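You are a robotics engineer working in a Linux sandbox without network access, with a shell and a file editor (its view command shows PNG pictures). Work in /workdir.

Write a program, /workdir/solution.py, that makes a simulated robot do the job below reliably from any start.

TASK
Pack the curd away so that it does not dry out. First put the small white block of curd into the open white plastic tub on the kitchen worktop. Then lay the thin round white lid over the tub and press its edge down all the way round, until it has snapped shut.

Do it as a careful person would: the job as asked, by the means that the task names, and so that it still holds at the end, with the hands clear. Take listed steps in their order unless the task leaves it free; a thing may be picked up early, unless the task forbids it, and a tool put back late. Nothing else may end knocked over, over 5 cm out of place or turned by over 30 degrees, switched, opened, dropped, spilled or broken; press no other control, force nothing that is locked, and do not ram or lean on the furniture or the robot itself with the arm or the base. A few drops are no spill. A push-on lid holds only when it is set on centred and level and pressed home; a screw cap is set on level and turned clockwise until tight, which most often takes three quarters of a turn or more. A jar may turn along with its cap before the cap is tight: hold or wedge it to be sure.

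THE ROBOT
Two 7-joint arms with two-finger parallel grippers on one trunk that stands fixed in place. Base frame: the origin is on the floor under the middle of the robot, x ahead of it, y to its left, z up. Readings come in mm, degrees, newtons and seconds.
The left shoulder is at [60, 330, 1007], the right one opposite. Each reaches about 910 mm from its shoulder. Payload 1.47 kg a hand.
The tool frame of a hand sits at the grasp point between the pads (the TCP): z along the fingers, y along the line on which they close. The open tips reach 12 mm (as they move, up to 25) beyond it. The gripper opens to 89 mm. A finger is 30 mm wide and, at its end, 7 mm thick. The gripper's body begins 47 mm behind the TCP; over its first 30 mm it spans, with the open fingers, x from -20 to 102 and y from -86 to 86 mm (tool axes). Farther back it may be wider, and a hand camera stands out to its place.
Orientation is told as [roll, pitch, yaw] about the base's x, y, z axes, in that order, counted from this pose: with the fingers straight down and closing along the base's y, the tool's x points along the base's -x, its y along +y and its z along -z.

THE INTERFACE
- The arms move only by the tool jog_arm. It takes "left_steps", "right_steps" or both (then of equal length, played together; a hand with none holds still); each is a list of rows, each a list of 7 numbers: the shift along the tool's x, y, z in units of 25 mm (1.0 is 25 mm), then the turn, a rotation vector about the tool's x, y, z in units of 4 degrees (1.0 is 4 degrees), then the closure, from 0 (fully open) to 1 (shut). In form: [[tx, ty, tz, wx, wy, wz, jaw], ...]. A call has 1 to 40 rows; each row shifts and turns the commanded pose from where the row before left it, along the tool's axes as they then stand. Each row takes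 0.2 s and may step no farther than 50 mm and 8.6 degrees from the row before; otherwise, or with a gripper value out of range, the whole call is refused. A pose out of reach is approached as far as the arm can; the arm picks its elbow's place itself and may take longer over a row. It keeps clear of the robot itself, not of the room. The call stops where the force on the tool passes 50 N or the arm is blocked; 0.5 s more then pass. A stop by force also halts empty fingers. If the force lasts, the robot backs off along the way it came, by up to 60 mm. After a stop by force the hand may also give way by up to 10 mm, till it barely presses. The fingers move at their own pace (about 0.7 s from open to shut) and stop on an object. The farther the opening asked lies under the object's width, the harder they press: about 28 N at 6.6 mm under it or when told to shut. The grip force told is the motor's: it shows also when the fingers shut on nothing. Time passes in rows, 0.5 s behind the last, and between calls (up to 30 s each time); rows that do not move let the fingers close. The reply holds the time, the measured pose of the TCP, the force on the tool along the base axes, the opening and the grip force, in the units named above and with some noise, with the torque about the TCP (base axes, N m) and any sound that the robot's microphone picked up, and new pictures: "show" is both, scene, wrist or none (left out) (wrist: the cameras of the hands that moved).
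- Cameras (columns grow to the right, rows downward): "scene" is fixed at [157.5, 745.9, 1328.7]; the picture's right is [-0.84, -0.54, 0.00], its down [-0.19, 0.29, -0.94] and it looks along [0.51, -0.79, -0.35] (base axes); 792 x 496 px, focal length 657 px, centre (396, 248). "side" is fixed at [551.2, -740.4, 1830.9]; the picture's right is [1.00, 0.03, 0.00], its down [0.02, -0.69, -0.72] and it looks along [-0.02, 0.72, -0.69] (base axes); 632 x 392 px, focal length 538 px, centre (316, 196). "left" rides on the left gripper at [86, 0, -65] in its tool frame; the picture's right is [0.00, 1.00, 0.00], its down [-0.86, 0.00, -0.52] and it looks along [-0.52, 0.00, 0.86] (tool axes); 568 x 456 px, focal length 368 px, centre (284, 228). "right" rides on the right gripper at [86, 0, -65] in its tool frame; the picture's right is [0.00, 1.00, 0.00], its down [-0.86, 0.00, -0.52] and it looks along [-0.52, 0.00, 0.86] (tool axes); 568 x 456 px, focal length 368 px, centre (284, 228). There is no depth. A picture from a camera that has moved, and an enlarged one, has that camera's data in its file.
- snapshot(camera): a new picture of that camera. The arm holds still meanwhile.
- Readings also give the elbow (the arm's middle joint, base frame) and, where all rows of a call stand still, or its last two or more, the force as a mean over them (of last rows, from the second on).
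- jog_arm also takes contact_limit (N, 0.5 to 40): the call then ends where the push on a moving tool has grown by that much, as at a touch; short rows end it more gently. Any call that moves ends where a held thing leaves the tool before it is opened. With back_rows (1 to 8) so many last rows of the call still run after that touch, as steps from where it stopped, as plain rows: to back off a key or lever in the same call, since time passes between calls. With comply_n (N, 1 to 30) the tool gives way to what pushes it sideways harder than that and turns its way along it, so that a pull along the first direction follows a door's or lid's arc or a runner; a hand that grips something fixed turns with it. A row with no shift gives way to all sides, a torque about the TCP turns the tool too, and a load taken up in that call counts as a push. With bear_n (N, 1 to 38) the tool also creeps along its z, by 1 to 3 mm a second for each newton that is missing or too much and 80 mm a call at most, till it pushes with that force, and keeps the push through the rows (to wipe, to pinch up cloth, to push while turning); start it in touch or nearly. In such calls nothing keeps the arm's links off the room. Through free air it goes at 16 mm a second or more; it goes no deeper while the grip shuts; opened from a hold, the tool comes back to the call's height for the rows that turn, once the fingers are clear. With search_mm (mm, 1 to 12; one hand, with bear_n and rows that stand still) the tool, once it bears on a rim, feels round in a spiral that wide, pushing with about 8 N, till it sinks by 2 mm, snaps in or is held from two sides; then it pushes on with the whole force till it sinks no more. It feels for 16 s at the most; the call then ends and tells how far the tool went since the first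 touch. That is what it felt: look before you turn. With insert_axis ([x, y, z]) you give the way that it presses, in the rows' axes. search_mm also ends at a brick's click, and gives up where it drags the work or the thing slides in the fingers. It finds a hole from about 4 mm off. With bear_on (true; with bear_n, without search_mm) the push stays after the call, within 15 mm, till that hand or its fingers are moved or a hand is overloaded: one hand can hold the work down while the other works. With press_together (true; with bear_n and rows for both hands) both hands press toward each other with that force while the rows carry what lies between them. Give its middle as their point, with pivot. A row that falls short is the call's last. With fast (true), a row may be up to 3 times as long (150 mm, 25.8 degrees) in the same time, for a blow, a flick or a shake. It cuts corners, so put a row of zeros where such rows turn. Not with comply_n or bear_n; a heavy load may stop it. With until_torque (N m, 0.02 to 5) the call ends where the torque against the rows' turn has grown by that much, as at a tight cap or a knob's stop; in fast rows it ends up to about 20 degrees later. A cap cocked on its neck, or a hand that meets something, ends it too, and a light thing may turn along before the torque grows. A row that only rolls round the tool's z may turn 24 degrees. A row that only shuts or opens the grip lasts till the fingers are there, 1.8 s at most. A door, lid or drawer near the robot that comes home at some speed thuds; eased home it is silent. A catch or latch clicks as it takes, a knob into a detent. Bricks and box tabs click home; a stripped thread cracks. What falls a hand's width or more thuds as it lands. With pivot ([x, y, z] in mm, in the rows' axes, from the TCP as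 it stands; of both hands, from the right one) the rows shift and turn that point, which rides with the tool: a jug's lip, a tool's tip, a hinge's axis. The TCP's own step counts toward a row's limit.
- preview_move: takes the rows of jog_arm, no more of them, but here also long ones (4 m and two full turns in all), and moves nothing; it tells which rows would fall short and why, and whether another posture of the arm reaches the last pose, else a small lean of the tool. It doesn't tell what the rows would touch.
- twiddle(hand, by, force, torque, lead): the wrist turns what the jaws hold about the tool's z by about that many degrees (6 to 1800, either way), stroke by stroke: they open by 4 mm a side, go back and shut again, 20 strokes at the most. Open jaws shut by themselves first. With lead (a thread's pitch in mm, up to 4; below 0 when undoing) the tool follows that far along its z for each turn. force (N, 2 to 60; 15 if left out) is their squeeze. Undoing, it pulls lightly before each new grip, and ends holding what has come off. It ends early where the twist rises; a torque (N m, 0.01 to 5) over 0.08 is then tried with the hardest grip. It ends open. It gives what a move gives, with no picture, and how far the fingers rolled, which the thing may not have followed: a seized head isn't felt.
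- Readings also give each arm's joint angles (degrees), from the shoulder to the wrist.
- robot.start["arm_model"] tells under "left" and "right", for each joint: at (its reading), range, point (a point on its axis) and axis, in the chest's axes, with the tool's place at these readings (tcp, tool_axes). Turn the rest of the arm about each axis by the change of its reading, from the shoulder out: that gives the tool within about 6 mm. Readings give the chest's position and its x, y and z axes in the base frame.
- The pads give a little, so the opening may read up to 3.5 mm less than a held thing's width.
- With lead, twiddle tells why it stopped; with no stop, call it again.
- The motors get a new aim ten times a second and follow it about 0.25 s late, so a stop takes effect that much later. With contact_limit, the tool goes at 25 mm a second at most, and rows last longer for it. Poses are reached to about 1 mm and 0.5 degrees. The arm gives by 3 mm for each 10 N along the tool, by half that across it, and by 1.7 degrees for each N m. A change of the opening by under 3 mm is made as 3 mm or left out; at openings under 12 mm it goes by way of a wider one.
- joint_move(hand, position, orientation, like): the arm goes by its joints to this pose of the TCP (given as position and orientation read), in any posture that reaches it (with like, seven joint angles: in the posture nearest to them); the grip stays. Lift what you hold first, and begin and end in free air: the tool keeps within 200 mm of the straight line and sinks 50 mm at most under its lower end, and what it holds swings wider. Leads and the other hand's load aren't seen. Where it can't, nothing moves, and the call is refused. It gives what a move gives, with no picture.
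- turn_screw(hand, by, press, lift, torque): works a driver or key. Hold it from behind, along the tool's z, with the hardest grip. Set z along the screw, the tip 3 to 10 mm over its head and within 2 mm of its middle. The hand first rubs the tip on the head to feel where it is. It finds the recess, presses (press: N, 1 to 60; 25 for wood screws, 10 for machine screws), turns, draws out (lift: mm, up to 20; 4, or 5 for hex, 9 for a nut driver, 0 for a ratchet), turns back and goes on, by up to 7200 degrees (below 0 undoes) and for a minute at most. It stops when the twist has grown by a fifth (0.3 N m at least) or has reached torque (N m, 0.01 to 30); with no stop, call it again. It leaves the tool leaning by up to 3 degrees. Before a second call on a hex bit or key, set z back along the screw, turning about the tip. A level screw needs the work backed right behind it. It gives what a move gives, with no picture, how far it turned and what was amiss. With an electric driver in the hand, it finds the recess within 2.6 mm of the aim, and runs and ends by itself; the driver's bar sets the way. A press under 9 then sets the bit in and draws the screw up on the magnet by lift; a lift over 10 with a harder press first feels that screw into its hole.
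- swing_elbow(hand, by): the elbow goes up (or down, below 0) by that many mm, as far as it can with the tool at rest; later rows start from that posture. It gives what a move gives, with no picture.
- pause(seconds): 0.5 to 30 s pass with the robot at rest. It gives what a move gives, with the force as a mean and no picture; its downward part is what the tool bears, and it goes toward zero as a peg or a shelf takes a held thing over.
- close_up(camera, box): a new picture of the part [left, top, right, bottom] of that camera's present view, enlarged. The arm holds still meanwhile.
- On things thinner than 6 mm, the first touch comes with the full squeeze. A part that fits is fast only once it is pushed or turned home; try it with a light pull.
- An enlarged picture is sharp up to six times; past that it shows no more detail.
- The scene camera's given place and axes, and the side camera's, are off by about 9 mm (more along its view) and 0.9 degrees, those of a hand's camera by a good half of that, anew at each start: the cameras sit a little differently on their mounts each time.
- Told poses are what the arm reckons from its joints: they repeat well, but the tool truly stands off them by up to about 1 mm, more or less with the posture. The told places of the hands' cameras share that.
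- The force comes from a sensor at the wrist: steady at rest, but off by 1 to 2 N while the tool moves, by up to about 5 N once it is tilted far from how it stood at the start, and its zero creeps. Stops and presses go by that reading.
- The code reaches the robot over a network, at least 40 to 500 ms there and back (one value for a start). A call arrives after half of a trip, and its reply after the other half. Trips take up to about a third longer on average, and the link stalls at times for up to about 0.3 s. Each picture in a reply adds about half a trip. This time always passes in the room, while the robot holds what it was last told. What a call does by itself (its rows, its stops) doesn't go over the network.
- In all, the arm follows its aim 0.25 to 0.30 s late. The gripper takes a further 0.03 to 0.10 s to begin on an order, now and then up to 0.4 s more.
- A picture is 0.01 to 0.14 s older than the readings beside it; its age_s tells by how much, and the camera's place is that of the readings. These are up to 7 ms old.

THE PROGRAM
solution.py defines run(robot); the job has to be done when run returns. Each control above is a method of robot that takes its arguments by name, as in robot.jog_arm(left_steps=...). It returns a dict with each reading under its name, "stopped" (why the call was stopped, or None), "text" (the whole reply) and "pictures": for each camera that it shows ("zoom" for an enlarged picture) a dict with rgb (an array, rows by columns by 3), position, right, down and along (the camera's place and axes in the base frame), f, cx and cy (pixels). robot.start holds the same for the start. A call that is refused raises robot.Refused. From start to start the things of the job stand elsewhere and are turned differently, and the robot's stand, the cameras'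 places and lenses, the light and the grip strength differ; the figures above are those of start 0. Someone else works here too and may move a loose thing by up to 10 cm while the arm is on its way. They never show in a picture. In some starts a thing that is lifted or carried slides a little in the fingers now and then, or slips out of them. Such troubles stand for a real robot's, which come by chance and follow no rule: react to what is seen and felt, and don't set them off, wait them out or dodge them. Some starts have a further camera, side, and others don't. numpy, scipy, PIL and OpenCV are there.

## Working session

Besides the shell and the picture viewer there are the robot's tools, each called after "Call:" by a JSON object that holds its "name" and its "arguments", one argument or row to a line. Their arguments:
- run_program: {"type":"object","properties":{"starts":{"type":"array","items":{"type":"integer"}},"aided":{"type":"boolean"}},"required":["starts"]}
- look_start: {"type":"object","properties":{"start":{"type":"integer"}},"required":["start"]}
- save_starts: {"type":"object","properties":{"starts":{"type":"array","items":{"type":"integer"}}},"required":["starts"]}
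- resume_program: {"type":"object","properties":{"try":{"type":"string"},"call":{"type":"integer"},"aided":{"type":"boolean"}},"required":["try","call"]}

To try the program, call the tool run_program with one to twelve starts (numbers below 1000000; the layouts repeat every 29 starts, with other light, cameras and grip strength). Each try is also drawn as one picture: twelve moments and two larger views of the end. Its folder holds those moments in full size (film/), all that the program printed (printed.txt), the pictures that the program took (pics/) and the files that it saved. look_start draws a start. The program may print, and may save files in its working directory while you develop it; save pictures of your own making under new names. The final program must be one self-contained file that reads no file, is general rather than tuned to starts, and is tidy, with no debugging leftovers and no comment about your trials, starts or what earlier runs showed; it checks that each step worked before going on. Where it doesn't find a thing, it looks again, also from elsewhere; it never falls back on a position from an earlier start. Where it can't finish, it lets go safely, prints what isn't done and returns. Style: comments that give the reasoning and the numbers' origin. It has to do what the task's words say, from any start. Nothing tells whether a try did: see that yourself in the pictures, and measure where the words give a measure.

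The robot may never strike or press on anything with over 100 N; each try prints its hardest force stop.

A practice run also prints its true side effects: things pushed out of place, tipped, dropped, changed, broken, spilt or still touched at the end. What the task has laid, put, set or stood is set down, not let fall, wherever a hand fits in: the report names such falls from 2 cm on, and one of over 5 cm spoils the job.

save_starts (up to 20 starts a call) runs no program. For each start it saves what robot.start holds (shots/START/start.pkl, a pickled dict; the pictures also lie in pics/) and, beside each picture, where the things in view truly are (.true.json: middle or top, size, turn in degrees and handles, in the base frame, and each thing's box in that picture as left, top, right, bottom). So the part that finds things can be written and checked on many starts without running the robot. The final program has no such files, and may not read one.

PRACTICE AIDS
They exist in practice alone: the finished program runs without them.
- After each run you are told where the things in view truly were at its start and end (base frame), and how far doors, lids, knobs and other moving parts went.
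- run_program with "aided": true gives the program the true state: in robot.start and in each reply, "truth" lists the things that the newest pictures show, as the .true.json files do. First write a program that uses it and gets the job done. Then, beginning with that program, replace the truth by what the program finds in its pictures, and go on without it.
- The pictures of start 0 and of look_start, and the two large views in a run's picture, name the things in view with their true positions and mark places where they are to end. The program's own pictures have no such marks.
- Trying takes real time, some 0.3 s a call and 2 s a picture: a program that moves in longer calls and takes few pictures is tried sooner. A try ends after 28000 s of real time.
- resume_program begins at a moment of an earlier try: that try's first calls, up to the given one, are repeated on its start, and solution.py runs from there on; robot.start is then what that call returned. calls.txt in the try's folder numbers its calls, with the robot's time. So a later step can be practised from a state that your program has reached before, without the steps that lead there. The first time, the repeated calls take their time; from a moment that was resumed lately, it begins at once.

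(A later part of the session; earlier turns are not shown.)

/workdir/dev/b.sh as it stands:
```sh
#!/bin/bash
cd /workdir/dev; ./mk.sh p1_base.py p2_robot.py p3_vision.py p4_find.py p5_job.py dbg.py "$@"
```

View /tmp/b.png

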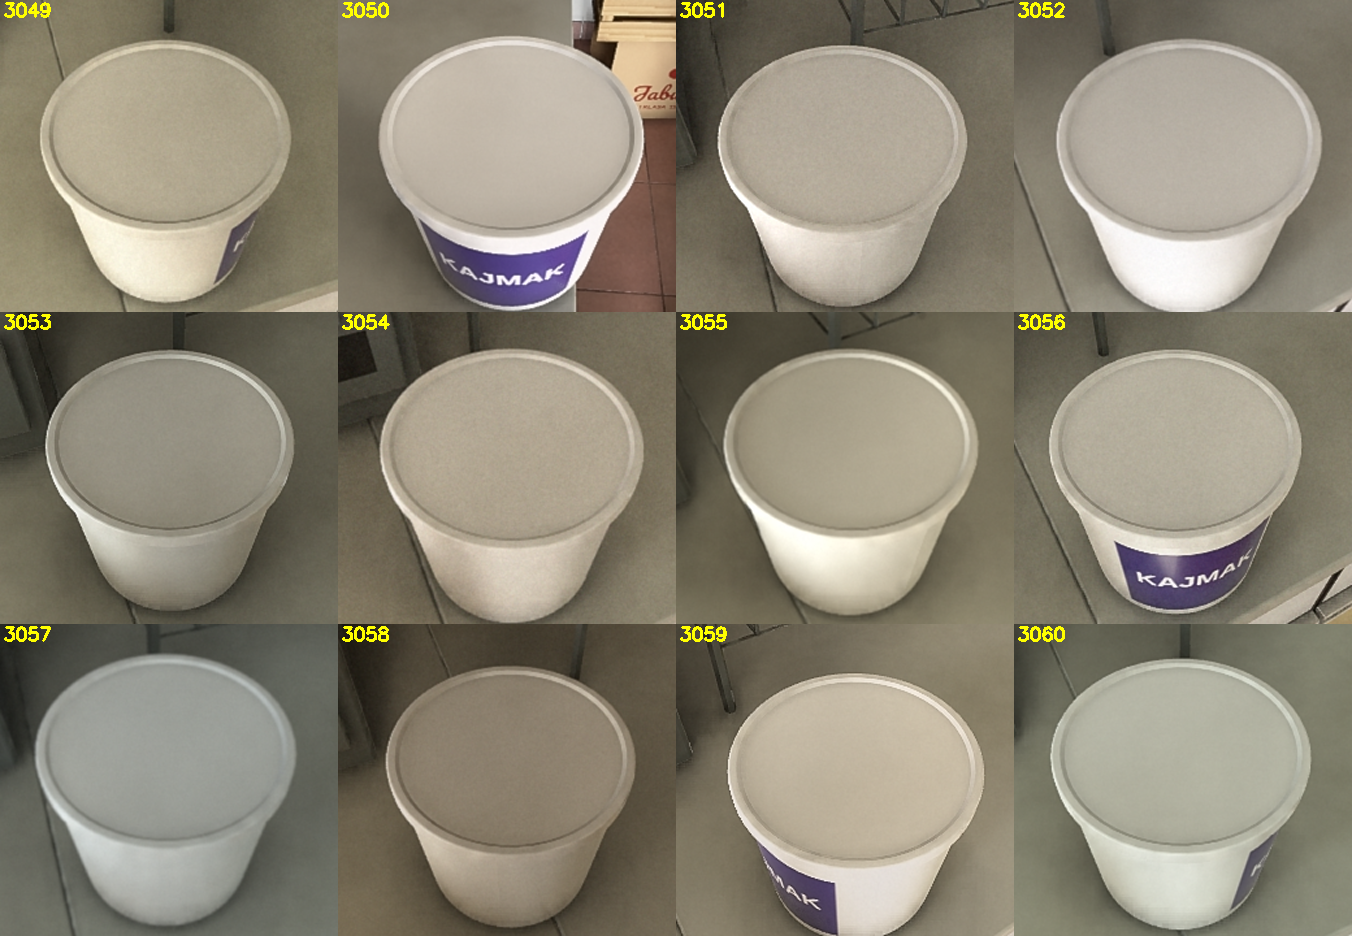

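View /tmp/c.png

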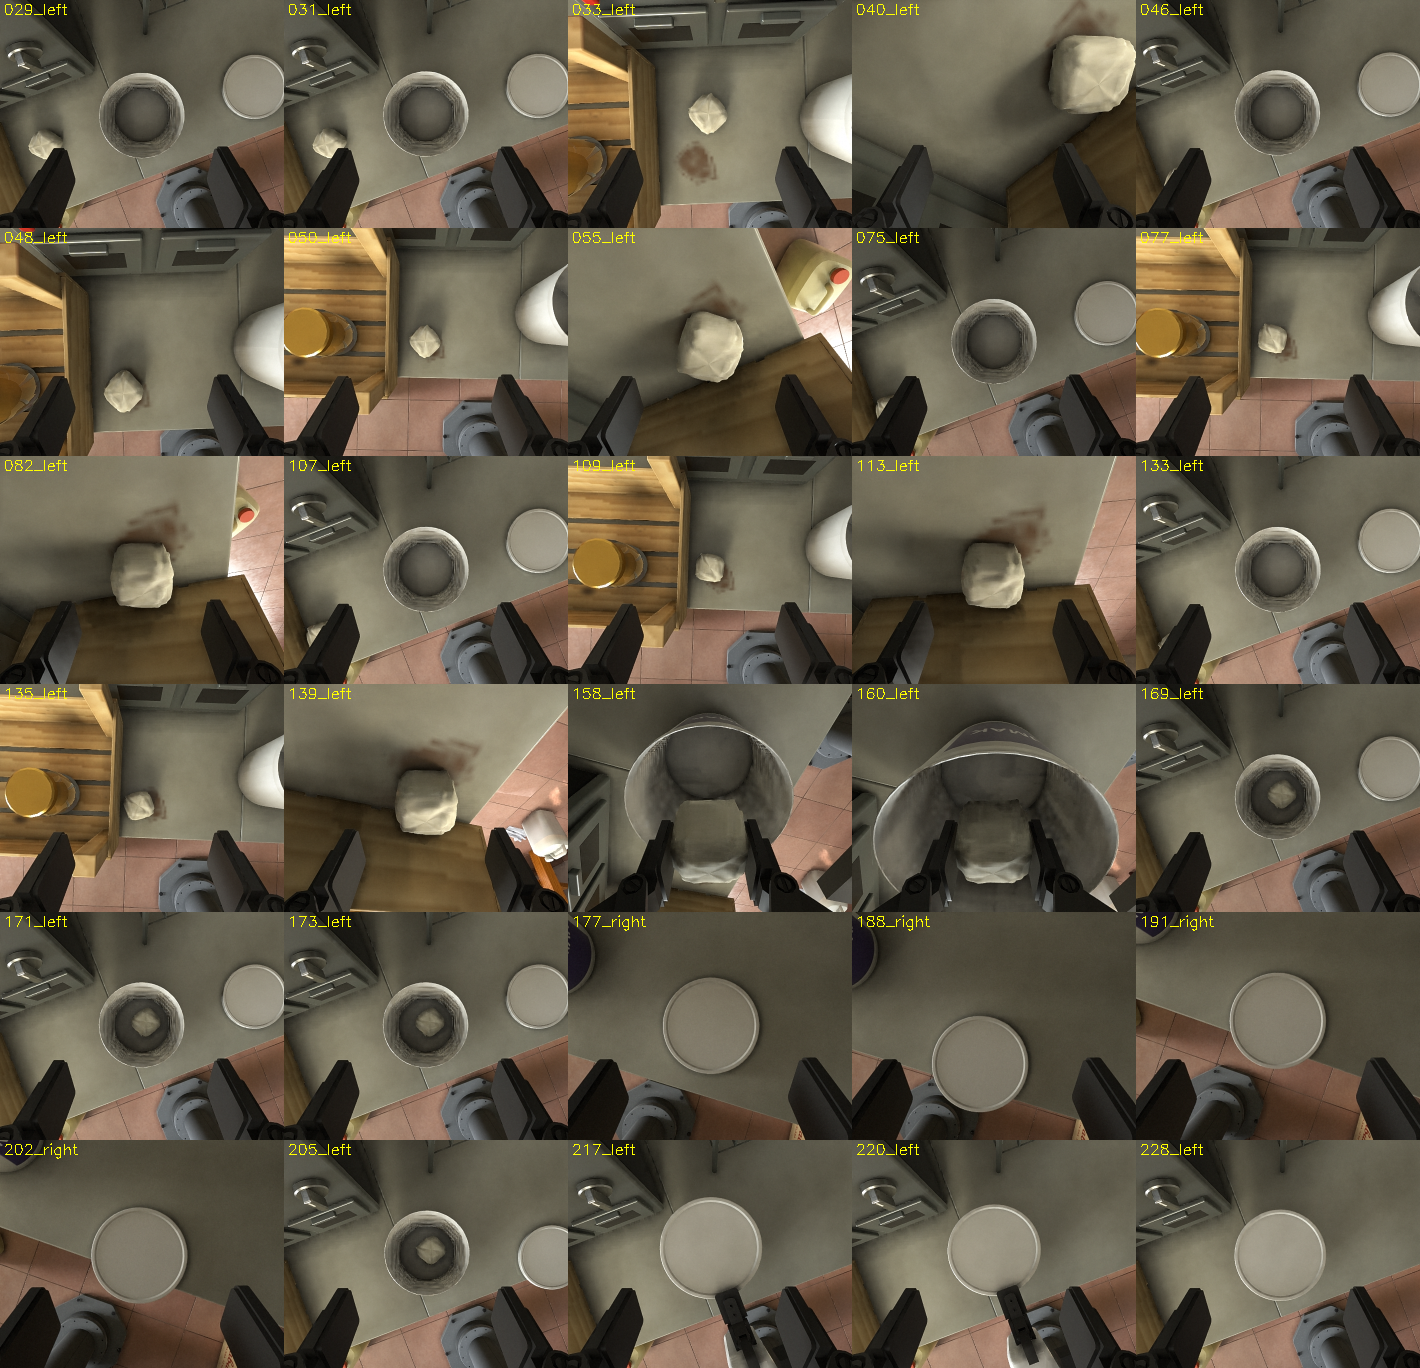

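View /tmp/d.png

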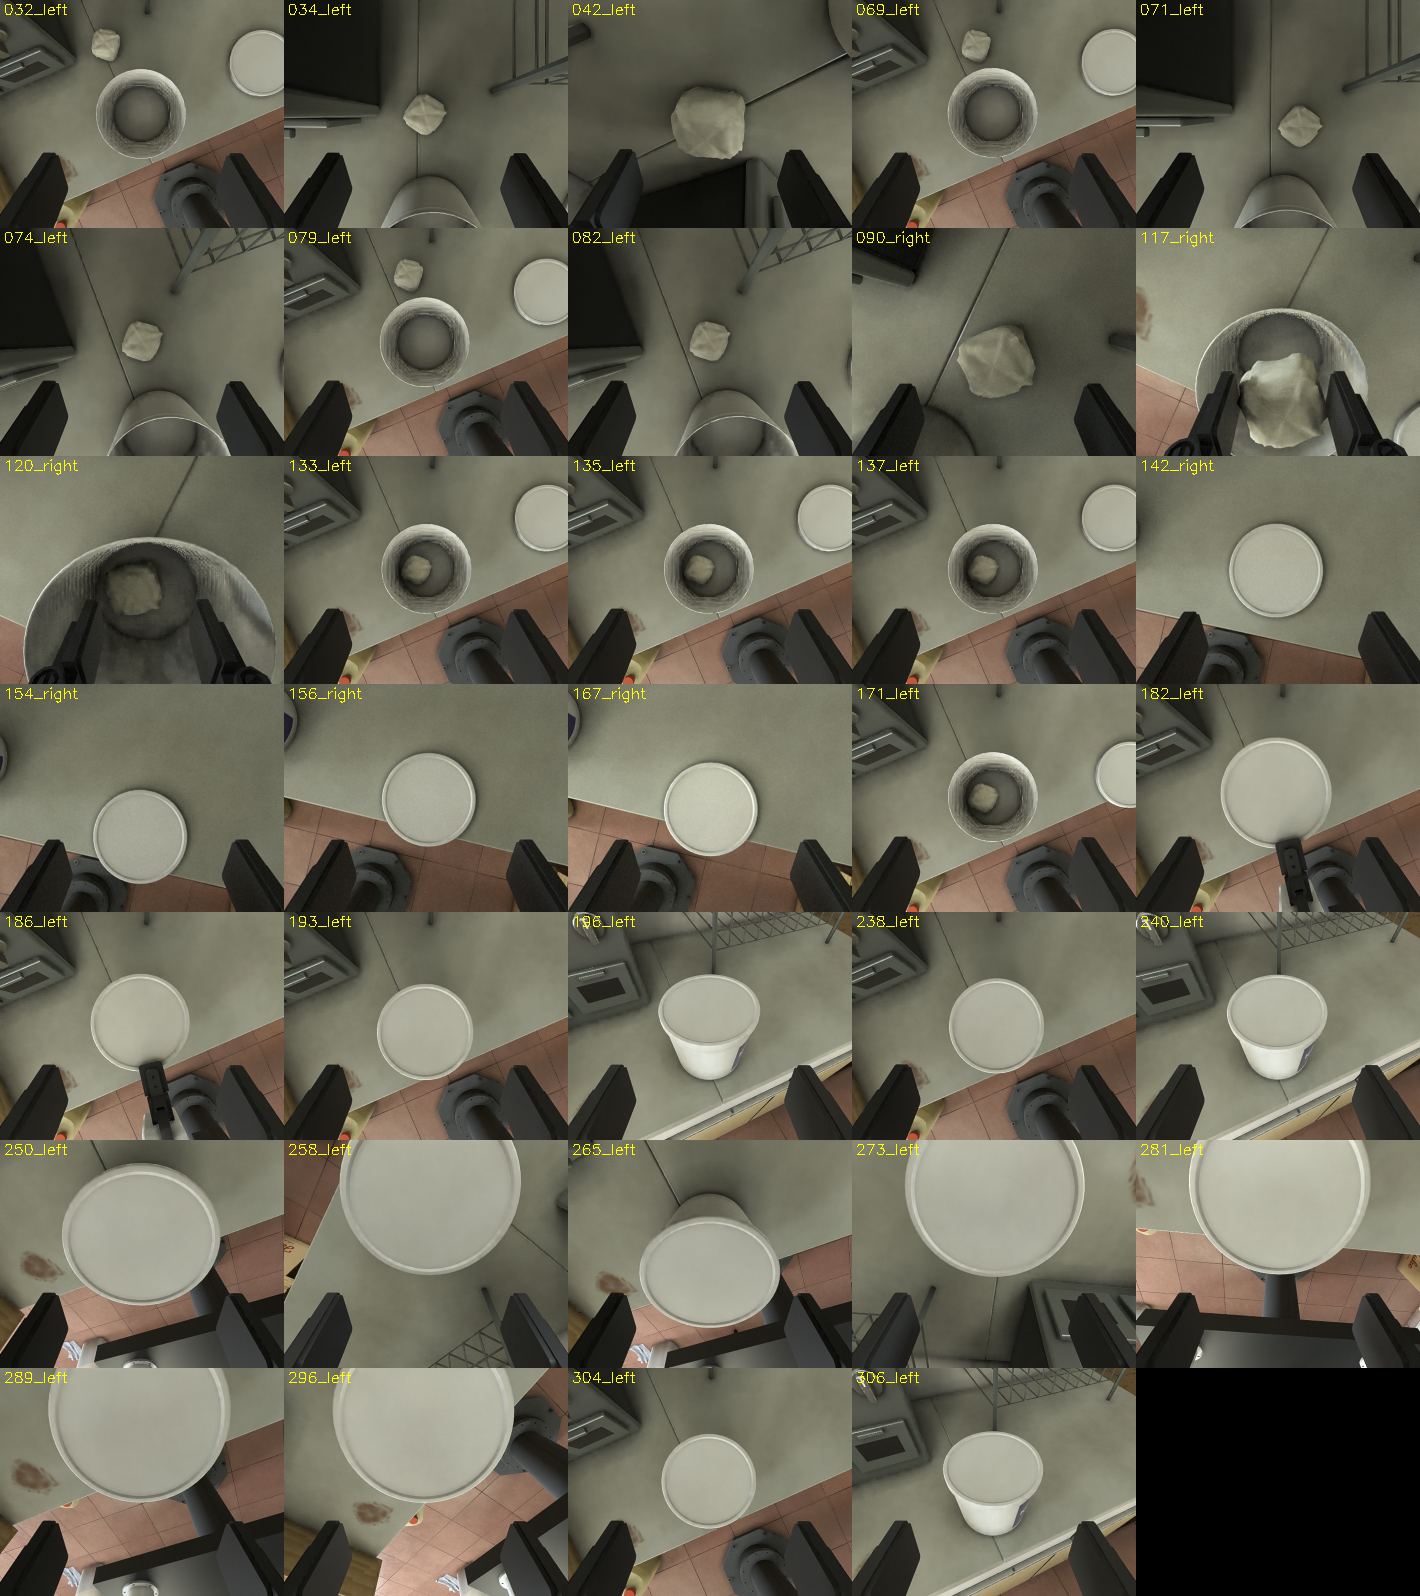

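View /tmp/a.png

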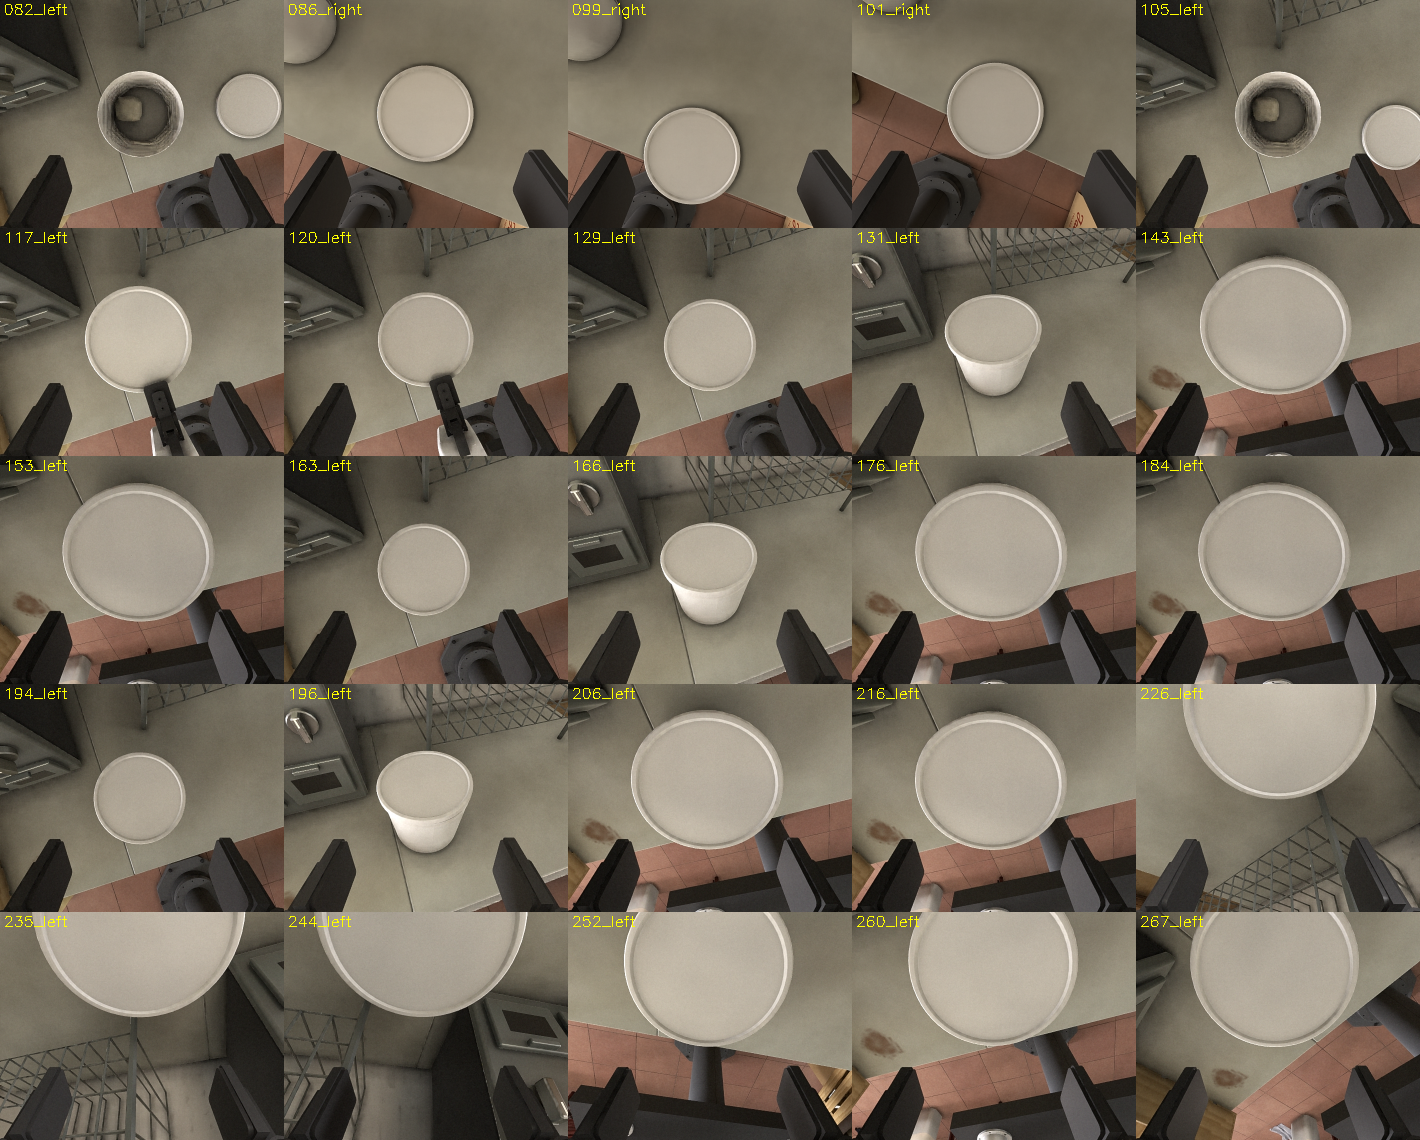

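```bash
cd /workdir/dev && cat dbg.py lg.sh ex.sh rs.py && ./b.sh
```

```text
# ---- development logging (not part of the final program)
import pickle, json, sys, time as _time
LOG = open('log.txt', 'w')
TRUTH = {}
def log(*a):
    print(*a, file=LOG, flush=True)
def _f(v): return ','.join('%.1f' % x for x in v)
_call = Hands.call
_N = [0]
def _logged(self, control, **a):
    _N[0] += 1
    try:
        r = _call(self, control, **a)
    except self.robot.Refused as e:
        log(_N[0], control, 'REFUSED', str(e)[:300]); _N[0] -= 1; raise
    for t in r.get('truth', []): TRUTH[t['name']] = t
    hs = [h for h in SIDE if a.get('hand') == h or a.get('camera') == h or h + '_steps' in a]
    who = '>'.join(reversed([f for f in [sys._getframe(k).f_code.co_name for k in (1, 2, 3)] if f not in ('jog',)]))
    tr = ' | '.join('%s %s t%s y%s' % (t['name'][-3:], _f(t['centre']), t['tilt'], t['yaw']) for t in r.get('truth', []) if t['name'] in ('curd block', 'cream tub', 'cream tub cap'))
    r0, r = r, {**self.state, 'stopped': None, **r}
    for h in hs:
        log(_N[0], who, h[0], 't%.0f' % r['time'], 'p', _f(r[h + '_position']), 'o', _f(r[h + '_orientation']), 'F', _f(r[h + '_contact_force']), 'w', r[h + '_gripper_width'], 'ff', r[h + '_finger_force'], 'STOP' if r['stopped'] else '', '|', tr)
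        if control == 'joint_move':
            log('     q', _f(r[h + '_joint angles']), 'dq %.1f' % np.abs(np.array(r[h + '_joint angles']) - a['like']).max())
    ex = [l for l in r['text'].split('\n') if not l.startswith(('left_', 'right_', 'time', 'chest', 'truth')) and 'joints allow' not in l and 'as much as was asked' not in l and l.strip()]
    if ex and control != 'snapshot': log('   >>', [e[:200] for e in ex])
    if control == 'snapshot':
        h = a['camera']
        pickle.dump(dict(picture=r['pictures'][h], hand=h, shape=self.shape(h), room=(self.room.edge,self.room.crate,self.room.end,self.room.tub), lid=self.lid, curd=self.curd, mount=self.mount.get(h), truth=dict(TRUTH), who=who, pose=self.pose(h) if h in SIDE else None), open('v%03d.pkl' % _N[0], 'wb'))
    return r0
Hands.call = _logged
#!/bin/bash
# lg.sh RUNGLOB from to [drop: ock|tub|cap regex]
cd /workdir/runs/; d=$(ls -d $1 | tail -1)
grep -v '^     q' $d/log.txt | awk -v a=$2 -v b=$3 '{if($1+0>0)n=$1+0; if(n>=a&&n<=b)print}' | sed -E "s/<module>>//; s/run>//; s/\| (${4:-xxx}) [^|]*//g; s/,891.0 t0 y[-0-9.]*//; s/ y[-0-9.]+( |$)/ /g; s/\.0\b//g; s/move>line/mv/" | cut -c1-200
#!/bin/bash
# ex.sh 'code using j' : resumed experiment with a fresh survey
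cd /workdir/dev
python3 - "$1" <<'P'
import sys
open('par.py','w').write('''def run(robot):
    j=Job(robot); j.asked={h:j.width(h) for h in SIDE}; j.survey(); j.curd=None
    def finish():
        try: j.until_done(j.close_tub,18); print('DONE')
        except Failed as e: print('NOT DONE',e)
        j.stand_clear()
'''+'\n'.join('    '+l for l in sys.argv[1].split('\n'))+'\n')
P
./b.sh par.py
# rs.py RUN CALL 'code using j' : build a solution that restores what the job knew at that call
import sys,glob,pickle,os,numpy as np
run,call,code=sys.argv[1],int(sys.argv[2]),sys.argv[3]
vs=[pickle.load(open(f,'rb')) for f in sorted(glob.glob('/workdir/runs/%s/v*.pkl'%run)) if int(os.path.basename(f)[1:-4])<=call]
v=vs[-1]; mounts={x['hand']:list(map(float,x['mount'])) for x in vs}
L=lambda a:'None' if a is None else 'np.array(%r)'%[float(t) for t in a]
s='''def run(robot):
    j=Job(robot); j.room=Room(%r,%r,%r); j.room.tub=%s; j.lid=%s; j.curd=%s
    j.home=j.berth=j.room.tub; j.mount={h:np.array(m) for h,m in %r.items()}
    j.asked={h:j.width(h) for h in SIDE}
    def finish():
        try: j.until_done(j.close_tub,18); print('DONE')
        except Failed as e: print('NOT DONE',e)
        j.stand_clear()
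%s
'''%(v['room'][0],v['room'][1],v['room'][2]+615,L(v['room'][3]),L(v['lid']),L(v['curd']),mounts,'\n'.join('    '+l for l in code.split('\n')))
open('par.py','w').write(s); os.system('./b.sh par.py')
```

Call:
{"name": "run_program", "arguments": {
  "starts": [3051,3053,3060],
  "aided": true
}}

```text
start 3051: the program ran to its end; ended at 372 s after 174 calls; force stops 0; side effects: none; picture: runs/086_start3051/film.png
truly, at the start (base frame, mm): curd block middle [701.0, 295.0, 850.0], turned 91.0 degrees; cream tub middle [686.0, 129.0, 891.0], turned 82.0 degrees
truly, at the end (base frame, mm): curd block middle [690.0, 136.0, 854.0], turned 103.0 degrees; cream tub middle [687.0, 129.0, 891.0], turned 83.0 degrees
truly, parts that move: far kitchen drawer slides from 0 (shut) to 343 (open) mm: 0 at the start, 0 to 0 on the way, 0 at the end; stereo tuning knob turns from 0 (shut) to 270 (open) degrees: 0 at the start, 0 to 0 on the way, 0 at the end; stereo volume knob turns from 0 (shut) to 240 (open) degrees: 0 at the start, 0 to 0 on the way, 0 at the end; far cassette flap turns from 0 (shut) to 38 (open) degrees: -0 at the start, -0 to -0 on the way, -0 at the end; stereo power knob turns from 0 (shut) to 70 (open) degrees: 0 at the start, 0 to 0 on the way, 0 at the end; near cassette flap turns from 0 (shut) to 38 (open) degrees: -0 at the start, -0 to -0 on the way, -0 at the end; middle kitchen drawer slides from 0 (shut) to 343 (open) mm: 0 at the start, 0 to 0 on the way, 0 at the end
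The curd is in the tub; the lid has snapped shut and is pressed down all the way round.

start 3053: the program ran to its end; ended at 384 s after 209 calls; force stops 0; side effects: none; picture: runs/086_start3053/film.png
truly, at the start (base frame, mm): curd block middle [677.0, 315.0, 850.0], turned 38.0 degrees; cheese tub top [661.0, 103.0, 834.0], turned -2.0 degrees; cream tub middle [661.0, 103.0, 891.0], turned -2.0 degrees; honey jar lid middle [610.0, 521.0, 936.0], turned -120.0 degrees
truly, at the end (base frame, mm): curd block middle [658.0, 103.0, 854.0], turned 31.0 degrees; cream tub middle [665.0, 100.0, 891.0], turned 1.0 degrees; honey jar lid middle [610.0, 521.0, 936.0], turned -120.0 degrees
truly, parts that move: far kitchen drawer slides from 0 (shut) to 343 (open) mm: 0 at the start, 0 to 0 on the way, 0 at the end; stereo tuning knob turns from 0 (shut) to 270 (open) degrees: 0 at the start, 0 to 0 on the way, 0 at the end; stereo volume knob turns from 0 (shut) to 240 (open) degrees: 0 at the start, 0 to 0 on the way, 0 at the end; far cassette flap turns from 0 (shut) to 38 (open) degrees: -0 at the start, -0 to -0 on the way, -0 at the end; stereo power knob turns from 0 (shut) to 70 (open) degrees: 0 at the start, 0 to 0 on the way, 0 at the end; near cassette flap turns from 0 (shut) to 38 (open) degrees: -0 at the start, -0 to -0 on the way, -0 at the end; middle kitchen drawer slides from 0 (shut) to 343 (open) mm: 0 at the start, 0 to 0 on the way, 0 at the end; near kitchen drawer slides from 0 (shut) to 343 (open) mm: 0 at the start, 0 to 0 on the way, 0 at the end
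The curd is in the tub; the lid has snapped shut and is pressed down all the way round.

start 3060: the program ran to its end; ended at 400 s after 192 calls; force stops 0; side effects: none; picture: runs/086_start3060/film.png
truly, at the start (base frame, mm): curd block middle [791.0, 89.0, 850.0], turned -37.0 degrees; cream tub middle [633.0, 80.0, 891.0], turned -30.0 degrees
truly, at the end (base frame, mm): curd block middle [634.0, 51.0, 854.0], turned -52.0 degrees; cream tub middle [633.0, 78.0, 891.0], turned -28.0 degrees; cream tub cap middle [633.0, 78.0, 951.0], turned -180.0 degrees
truly, parts that move: far kitchen drawer slides from 0 (shut) to 343 (open) mm: 0 at the start, 0 to 0 on the way, 0 at the end; stereo tuning knob turns from 0 (shut) to 270 (open) degrees: 0 at the start, 0 to 0 on the way, 0 at the end; stereo volume knob turns from 0 (shut) to 240 (open) degrees: 0 at the start, 0 to 0 on the way, 0 at the end; far cassette flap turns from 0 (shut) to 38 (open) degrees: -0 at the start, -0 to -0 on the way, -0 at the end; stereo power knob turns from 0 (shut) to 70 (open) degrees: 0 at the start, 0 to 0 on the way, 0 at the end; near cassette flap turns from 0 (shut) to 38 (open) degrees: -0 at the start, -0 to -0 on the way, -0 at the end; middle kitchen drawer slides from 0 (shut) to 343 (open) mm: 0 at the start, 0 to 0 on the way, 0 at the end
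Trying again: the curd is no longer where it was.
The curd is in the tub; the lid has snapped shut and is pressed down all the way round.
```

```bash
cd /workdir && cat > /tmp/g.py <<'E'
import glob,re,numpy as np
rows=[]
for f in sorted(glob.glob('runs/0[678][0-9]*/log.txt')):
    L=open(f).read().split('\n')
    for i,l in enumerate(L):
        if l.startswith('squeeze'):
            w,a,F=map(float,l.split()[1:4])
            if F<=1.8: continue
            # what follows until the next grip-release or failure
            slip=None; ff=[]; o=''
            for m in L[i+1:i+60]:
                if m.startswith('FAILED'): slip=m[7:40]; break
                if 'lower_curd>grip' in m or m.startswith('squeeze'): break
                g=re.search(r' p (\S+) o (\S+) F \S+ w (\S+) ff (\S+)',m)
                if g: ff.append(float(g.group(4))); z=g.group(1).split(',')[2]; o=o or g.group(2)
            rows.append((F,f.split('/')[1],w,a,o,slip,z,ff[:6]))
for r in sorted(rows): 
    if r[5] or r[1]>='079': print('%.2f'%r[0],r[1],'w%.1f a%.1f'%r[2:4],*r[4:])
F=np.array([r[0] for r in rows]); S=np.array([bool(r[5]) and 'slip' in r[5] for r in rows])
for lo,hi in((1.8,2.0),(2.0,2.3),(2.3,2.6),(2.6,3),(3,9)):
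    k=(F>=lo)&(F<hi); print(lo,hi,k.sum(),S[k].sum())
E
python3 /tmp/g.py
```

```text
1.83 079_start1024 w65.8 a52.8 0.2,-16.0,-8.9 what the left hand held slipped o 968.4 [1.8, 0.1]
1.90 079_start1022 w56.0 a48.2 0.2,0.0,89.6 None 916.0 [1.7, 1.3, 0.9, 1.7, 1.7, 1.2]
1.90 060_start8 w60.2 a52.2 0.2,-16.1,68.9 what the left hand held slipped o 953.1 [2.1, 0.0]
1.93 079_start1025 w54.0 a45.9 0.0,-0.1,9.0 None 922.9 [1.4, 1.3, 1.7, 1.9, 1.9, 1.7]
1.97 079_start1024 w59.5 a47.8 11.8,-31.4,17.8 what the left hand held slipped o 1021.4 [1.4, 1.3, 0.1]
2.00 065_start1019 w53.9 a45.9 0.1,-0.1,107.6 what the left hand held slipped o 961.9 [1.9, 0.0]
2.00 079_start1020 w64.6 a52.3 -10.9,-23.7,49.4 the tub is no longer where it was 1003.5 [2.0, 1.6, 2.2, 1.8, 1.4, 1.4]
2.03 082_start1025 w54.0 a46.3 0.0,0.0,8.8 None 921.4 [1.2, 1.4, 1.9, 1.5, 1.5, 2.1]
2.03 082_start3015 w53.7 a45.8 -0.1,-24.0,12.3 None 914.1 [1.1, 1.5, 1.5, 1.2, 1.2, 1.7]
2.03 082_start1006 w56.3 a48.3 -0.3,0.1,60.0 the tub stood where the hand with 1014.5 [1.5, 1.2, 1.6, 1.4, 1.8, 1.8]
2.07 082_start1020 w65.3 a53.6 -11.0,-23.3,43.6 None 917.2 [1.7, 1.9, 1.4, 1.9, 1.9, 0.8]
2.10 082_start1020 w65.1 a51.6 -11.0,-23.9,49.4 the tub stood where the hand with 1013.6 [2.2, 2.0, 1.7, 1.7, 2.0, 0.1]
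2.13 082_start3015 w55.9 a46.9 -10.1,-16.2,14.7 the tub stood where the hand with 1012.8 [1.1, 2.2, 1.4, 1.2, 0.1, 0.0]
2.17 071_start1027 w56.3 a48.3 0.0,0.2,39.1 what the left hand held slipped o 1020.5 [1.4, 1.4, 0.1]
2.17 082_start1006 w57.0 a47.4 -0.2,-0.1,57.1 what the left hand held slipped o 1016.0 [2.1, 0.0]
2.20 082_start1025 w53.8 a45.8 0.2,0.0,8.7 the tub stood where the hand with 1014.6 [1.3, 1.7, 1.8, 1.6, 2.6, 0.1]
2.20 062_start1012 w56.4 a48.4 0.0,0.1,125.9 what the left hand held slipped o 1006.0 [2.0, 1.6, 1.4, 0.0]
2.20 079_start1024 w60.2 a52.1 -0.1,-16.2,-2.9 what the left hand held slipped o 955.2 [2.1, 0.0]
2.23 071_start1025 w53.7 a45.7 0.0,0.0,6.0 the tub is no longer where it was 1000.7 [1.1, 2.2, 2.1, 1.5, 1.6, 1.6]
2.23 079_start1024 w59.0 a48.7 0.1,-16.2,-12.2 None 915.0 [1.5, 1.9, 2.0, 1.4, 0.5, 0.5]
2.27 079_start1006 w56.2 a48.0 0.0,-0.4,59.8 None 923.8 [1.3, 1.8, 2.3, 2.2, 1.7, 1.7]
2.33 079_start1024 w54.3 a46.0 0.0,-15.8,29.9 what the left hand held slipped o 1019.9 [2.5, 2.0, 0.0]
2.37 079_start3015 w56.1 a46.2 -10.4,-15.8,17.5 None 915.2 [1.9, 1.9, 1.6, 1.6, 1.8, 1.8]
2.37 082_start1006 w56.5 a48.0 0.0,0.2,50.9 None 921.0 [1.5, 1.3, 1.9, 1.7, 1.7, 1.4]
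2.50 071_start1026 w53.6 a45.6 -0.3,0.2,60.1 what the left hand held slipped o 1019.2 [2.3, 0.1]
2.53 072_start2011 w53.7 a45.7 0.0,-0.1,6.0 the tub is no longer where it was 957.9 [2.1, 2.2, 2.4, 2.4, 2.4, 2.5]
2.57 069_start3001 w53.5 a45.5 0.2,-0.1,-69.1 what the left hand held slipped o 1002.8 [2.3, 0.0]
2.60 062_start1010 w53.6 a45.6 -0.2,-16.4,95.9 what the left hand held slipped o 1019.5 [2.2, 2.6, 0.0]
2.70 062_start1007 w53.7 a45.7 0.1,-15.8,83.9 what the left hand held slipped o 970.2 [2.4, 0.1]
2.70 086_start3053 w53.5 a43.8 0.0,-0.2,38.9 None 915.1 [2.2, 2.0, 2.6, 2.3, 2.3, 2.4]
2.93 086_start3060 w57.4 a49.7 0.5,48.1,-116.6 None 917.3 [1.3, 1.9, 2.1, 1.0, 1.3, 1.3]
3.00 062_start1011 w55.7 a47.7 0.0,-8.3,30.3 what the left hand held slipped o 1020.7 [2.0, 2.4, 0.0]
3.77 086_start3051 w56.7 a49.1 0.0,-8.1,0.1 None 914.6 [3.0, 3.4, 3.3, 3.2, 3.2, 3.3]
1.8 2.0 10 3
2.0 2.3 31 5
2.3 2.6 21 3
2.6 3 9 2
3 9 11 1
```

```bash
cd /workdir/runs && sed -n '45,62p' 085_start3053/calls.txt | tr '\n' ';'; echo; sed -n '62,130p' 085_start3053/calls.txt | tr '\n' ';'; echo; sed -n '108,140p' 085_start3051/calls.txt | tr '\n' ';'; grep -h -B1 -A6 "left the tool" 0[78]*/log.txt | grep -E "press|on_lid" | head -20
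```

```text
45 64.9 s jog_arm;46 65.0 s snapshot;47 69.0 s jog_arm;48 70.6 s jog_arm;49 72.3 s jog_arm;50 73.3 s pause;51 74.4 s pause;52 75.5 s pause;53 76.9 s jog_arm;54 78.3 s jog_arm;55 79.4 s pause;56 80.5 s pause;57 81.5 s pause;58 82.6 s pause;59 84.4 s jog_arm;60 87.6 s joint_move;61 89.2 s jog_arm;62 89.3 s snapshot;
62 89.3 s snapshot;63 91.5 s joint_move;64 91.6 s snapshot;65 94.0 s jog_arm;66 96.6 s joint_move;67 97.6 s jog_arm;68 97.7 s snapshot;69 101.9 s jog_arm;70 103.3 s jog_arm;71 104.9 s jog_arm;72 106.0 s pause;73 107.1 s pause;74 108.2 s pause;75 109.6 s jog_arm;76 111.0 s jog_arm;77 112.1 s pause;78 113.2 s pause;79 114.3 s pause;80 115.7 s jog_arm;81 118.2 s jog_arm;82 119.2 s pause;83 120.3 s pause;84 121.4 s pause;85 122.5 s pause;86 125.2 s joint_move;87 126.8 s jog_arm;88 126.9 s snapshot;89 128.3 s joint_move;90 128.4 s snapshot;91 130.0 s jog_arm;92 132.4 s joint_move;93 133.4 s jog_arm;94 133.5 s snapshot;95 137.6 s jog_arm;96 139.0 s jog_arm;97 140.4 s jog_arm;98 141.6 s pause;99 142.7 s pause;100 143.8 s pause;101 145.2 s jog_arm;102 147.0 s jog_arm;103 148.1 s pause;104 149.2 s pause;105 150.3 s pause;106 151.4 s pause;107 153.2 s jog_arm;108 155.7 s joint_move;109 157.3 s jog_arm;110 157.4 s snapshot;111 158.8 s joint_move;112 158.9 s snapshot;113 160.5 s jog_arm;114 162.6 s joint_move;115 163.6 s jog_arm;116 163.7 s snapshot;117 167.9 s jog_arm;118 169.3 s jog_arm;119 170.8 s jog_arm;120 171.8 s pause;121 172.9 s pause;122 174.0 s pause;123 175.4 s jog_arm;124 176.8 s jog_arm;125 177.9 s pause;126 179.0 s pause;127 180.1 s pause;128 182.3 s jog_arm;129 185.1 s jog_arm;130 189.4 s jog_arm;
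108 208.1 s jog_arm;109 209.4 s pause;110 213.4 s jog_arm;111 215.1 s jog_arm;112 217.2 s jog_arm;113 218.5 s joint_move;114 220.0 s joint_move;115 220.3 s snapshot;116 222.2 s jog_arm;117 223.5 s pause;118 227.3 s jog_arm;119 233.1 s jog_arm;120 234.7 s jog_arm;121 236.1 s pause;122 237.5 s jog_arm;123 238.9 s joint_move;124 239.3 s snapshot;125 241.1 s jog_arm;126 242.5 s pause;127 246.0 s jog_arm;128 251.9 s jog_arm;129 253.3 s jog_arm;130 254.7 s pause;131 256.1 s jog_arm;132 258.1 s joint_move;133 258.4 s snapshot;134 261.2 s joint_move;135 261.6 s snapshot;136 264.0 s jog_arm;137 267.2 s joint_move;138 268.9 s jog_arm;139 270.2 s pause;140 274.2 s jog_arm;
```

```bash
cd /workdir/dev && python3 rs.py 086_start3051 170 'finish()' && echo ok
```

```text
ok
```

Call:
{"name": "resume_program", "arguments": {
  "try": "085_start3051",
  "call": 112,
  "aided": true
}}

```text
start 3051: the program ran to its end; ended at 372 s after 62 calls; force stops 0; side effects: none; picture: runs/087_start3051/film.png
truly, at the start (base frame, mm): curd block middle [701.0, 295.0, 850.0], turned 91.0 degrees; cream tub middle [686.0, 129.0, 891.0], turned 82.0 degrees
truly, at the end (base frame, mm): curd block middle [707.0, 147.0, 854.0], turned 69.0 degrees; cream tub middle [688.0, 127.0, 891.0], turned 81.0 degrees
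truly, parts that move: far kitchen drawer slides from 0 (shut) to 343 (open) mm: 0 at the start, 0 to 0 on the way, 0 at the end; stereo tuning knob turns from 0 (shut) to 270 (open) degrees: 0 at the start, 0 to 0 on the way, 0 at the end; stereo volume knob turns from 0 (shut) to 240 (open) degrees: 0 at the start, 0 to 0 on the way, 0 at the end; far cassette flap turns from 0 (shut) to 38 (open) degrees: -0 at the start, -0 to -0 on the way, -0 at the end; stereo power knob turns from 0 (shut) to 70 (open) degrees: 0 at the start, 0 to 0 on the way, 0 at the end; near cassette flap turns from 0 (shut) to 38 (open) degrees: -0 at the start, -0 to -0 on the way, -0 at the end; middle kitchen drawer slides from 0 (shut) to 343 (open) mm: 0 at the start, 0 to 0 on the way, 0 at the end; near kitchen drawer slides from 0 (shut) to 343 (open) mm: 0 at the start, 0 to 0 on the way, 0 at the end
DONE
```

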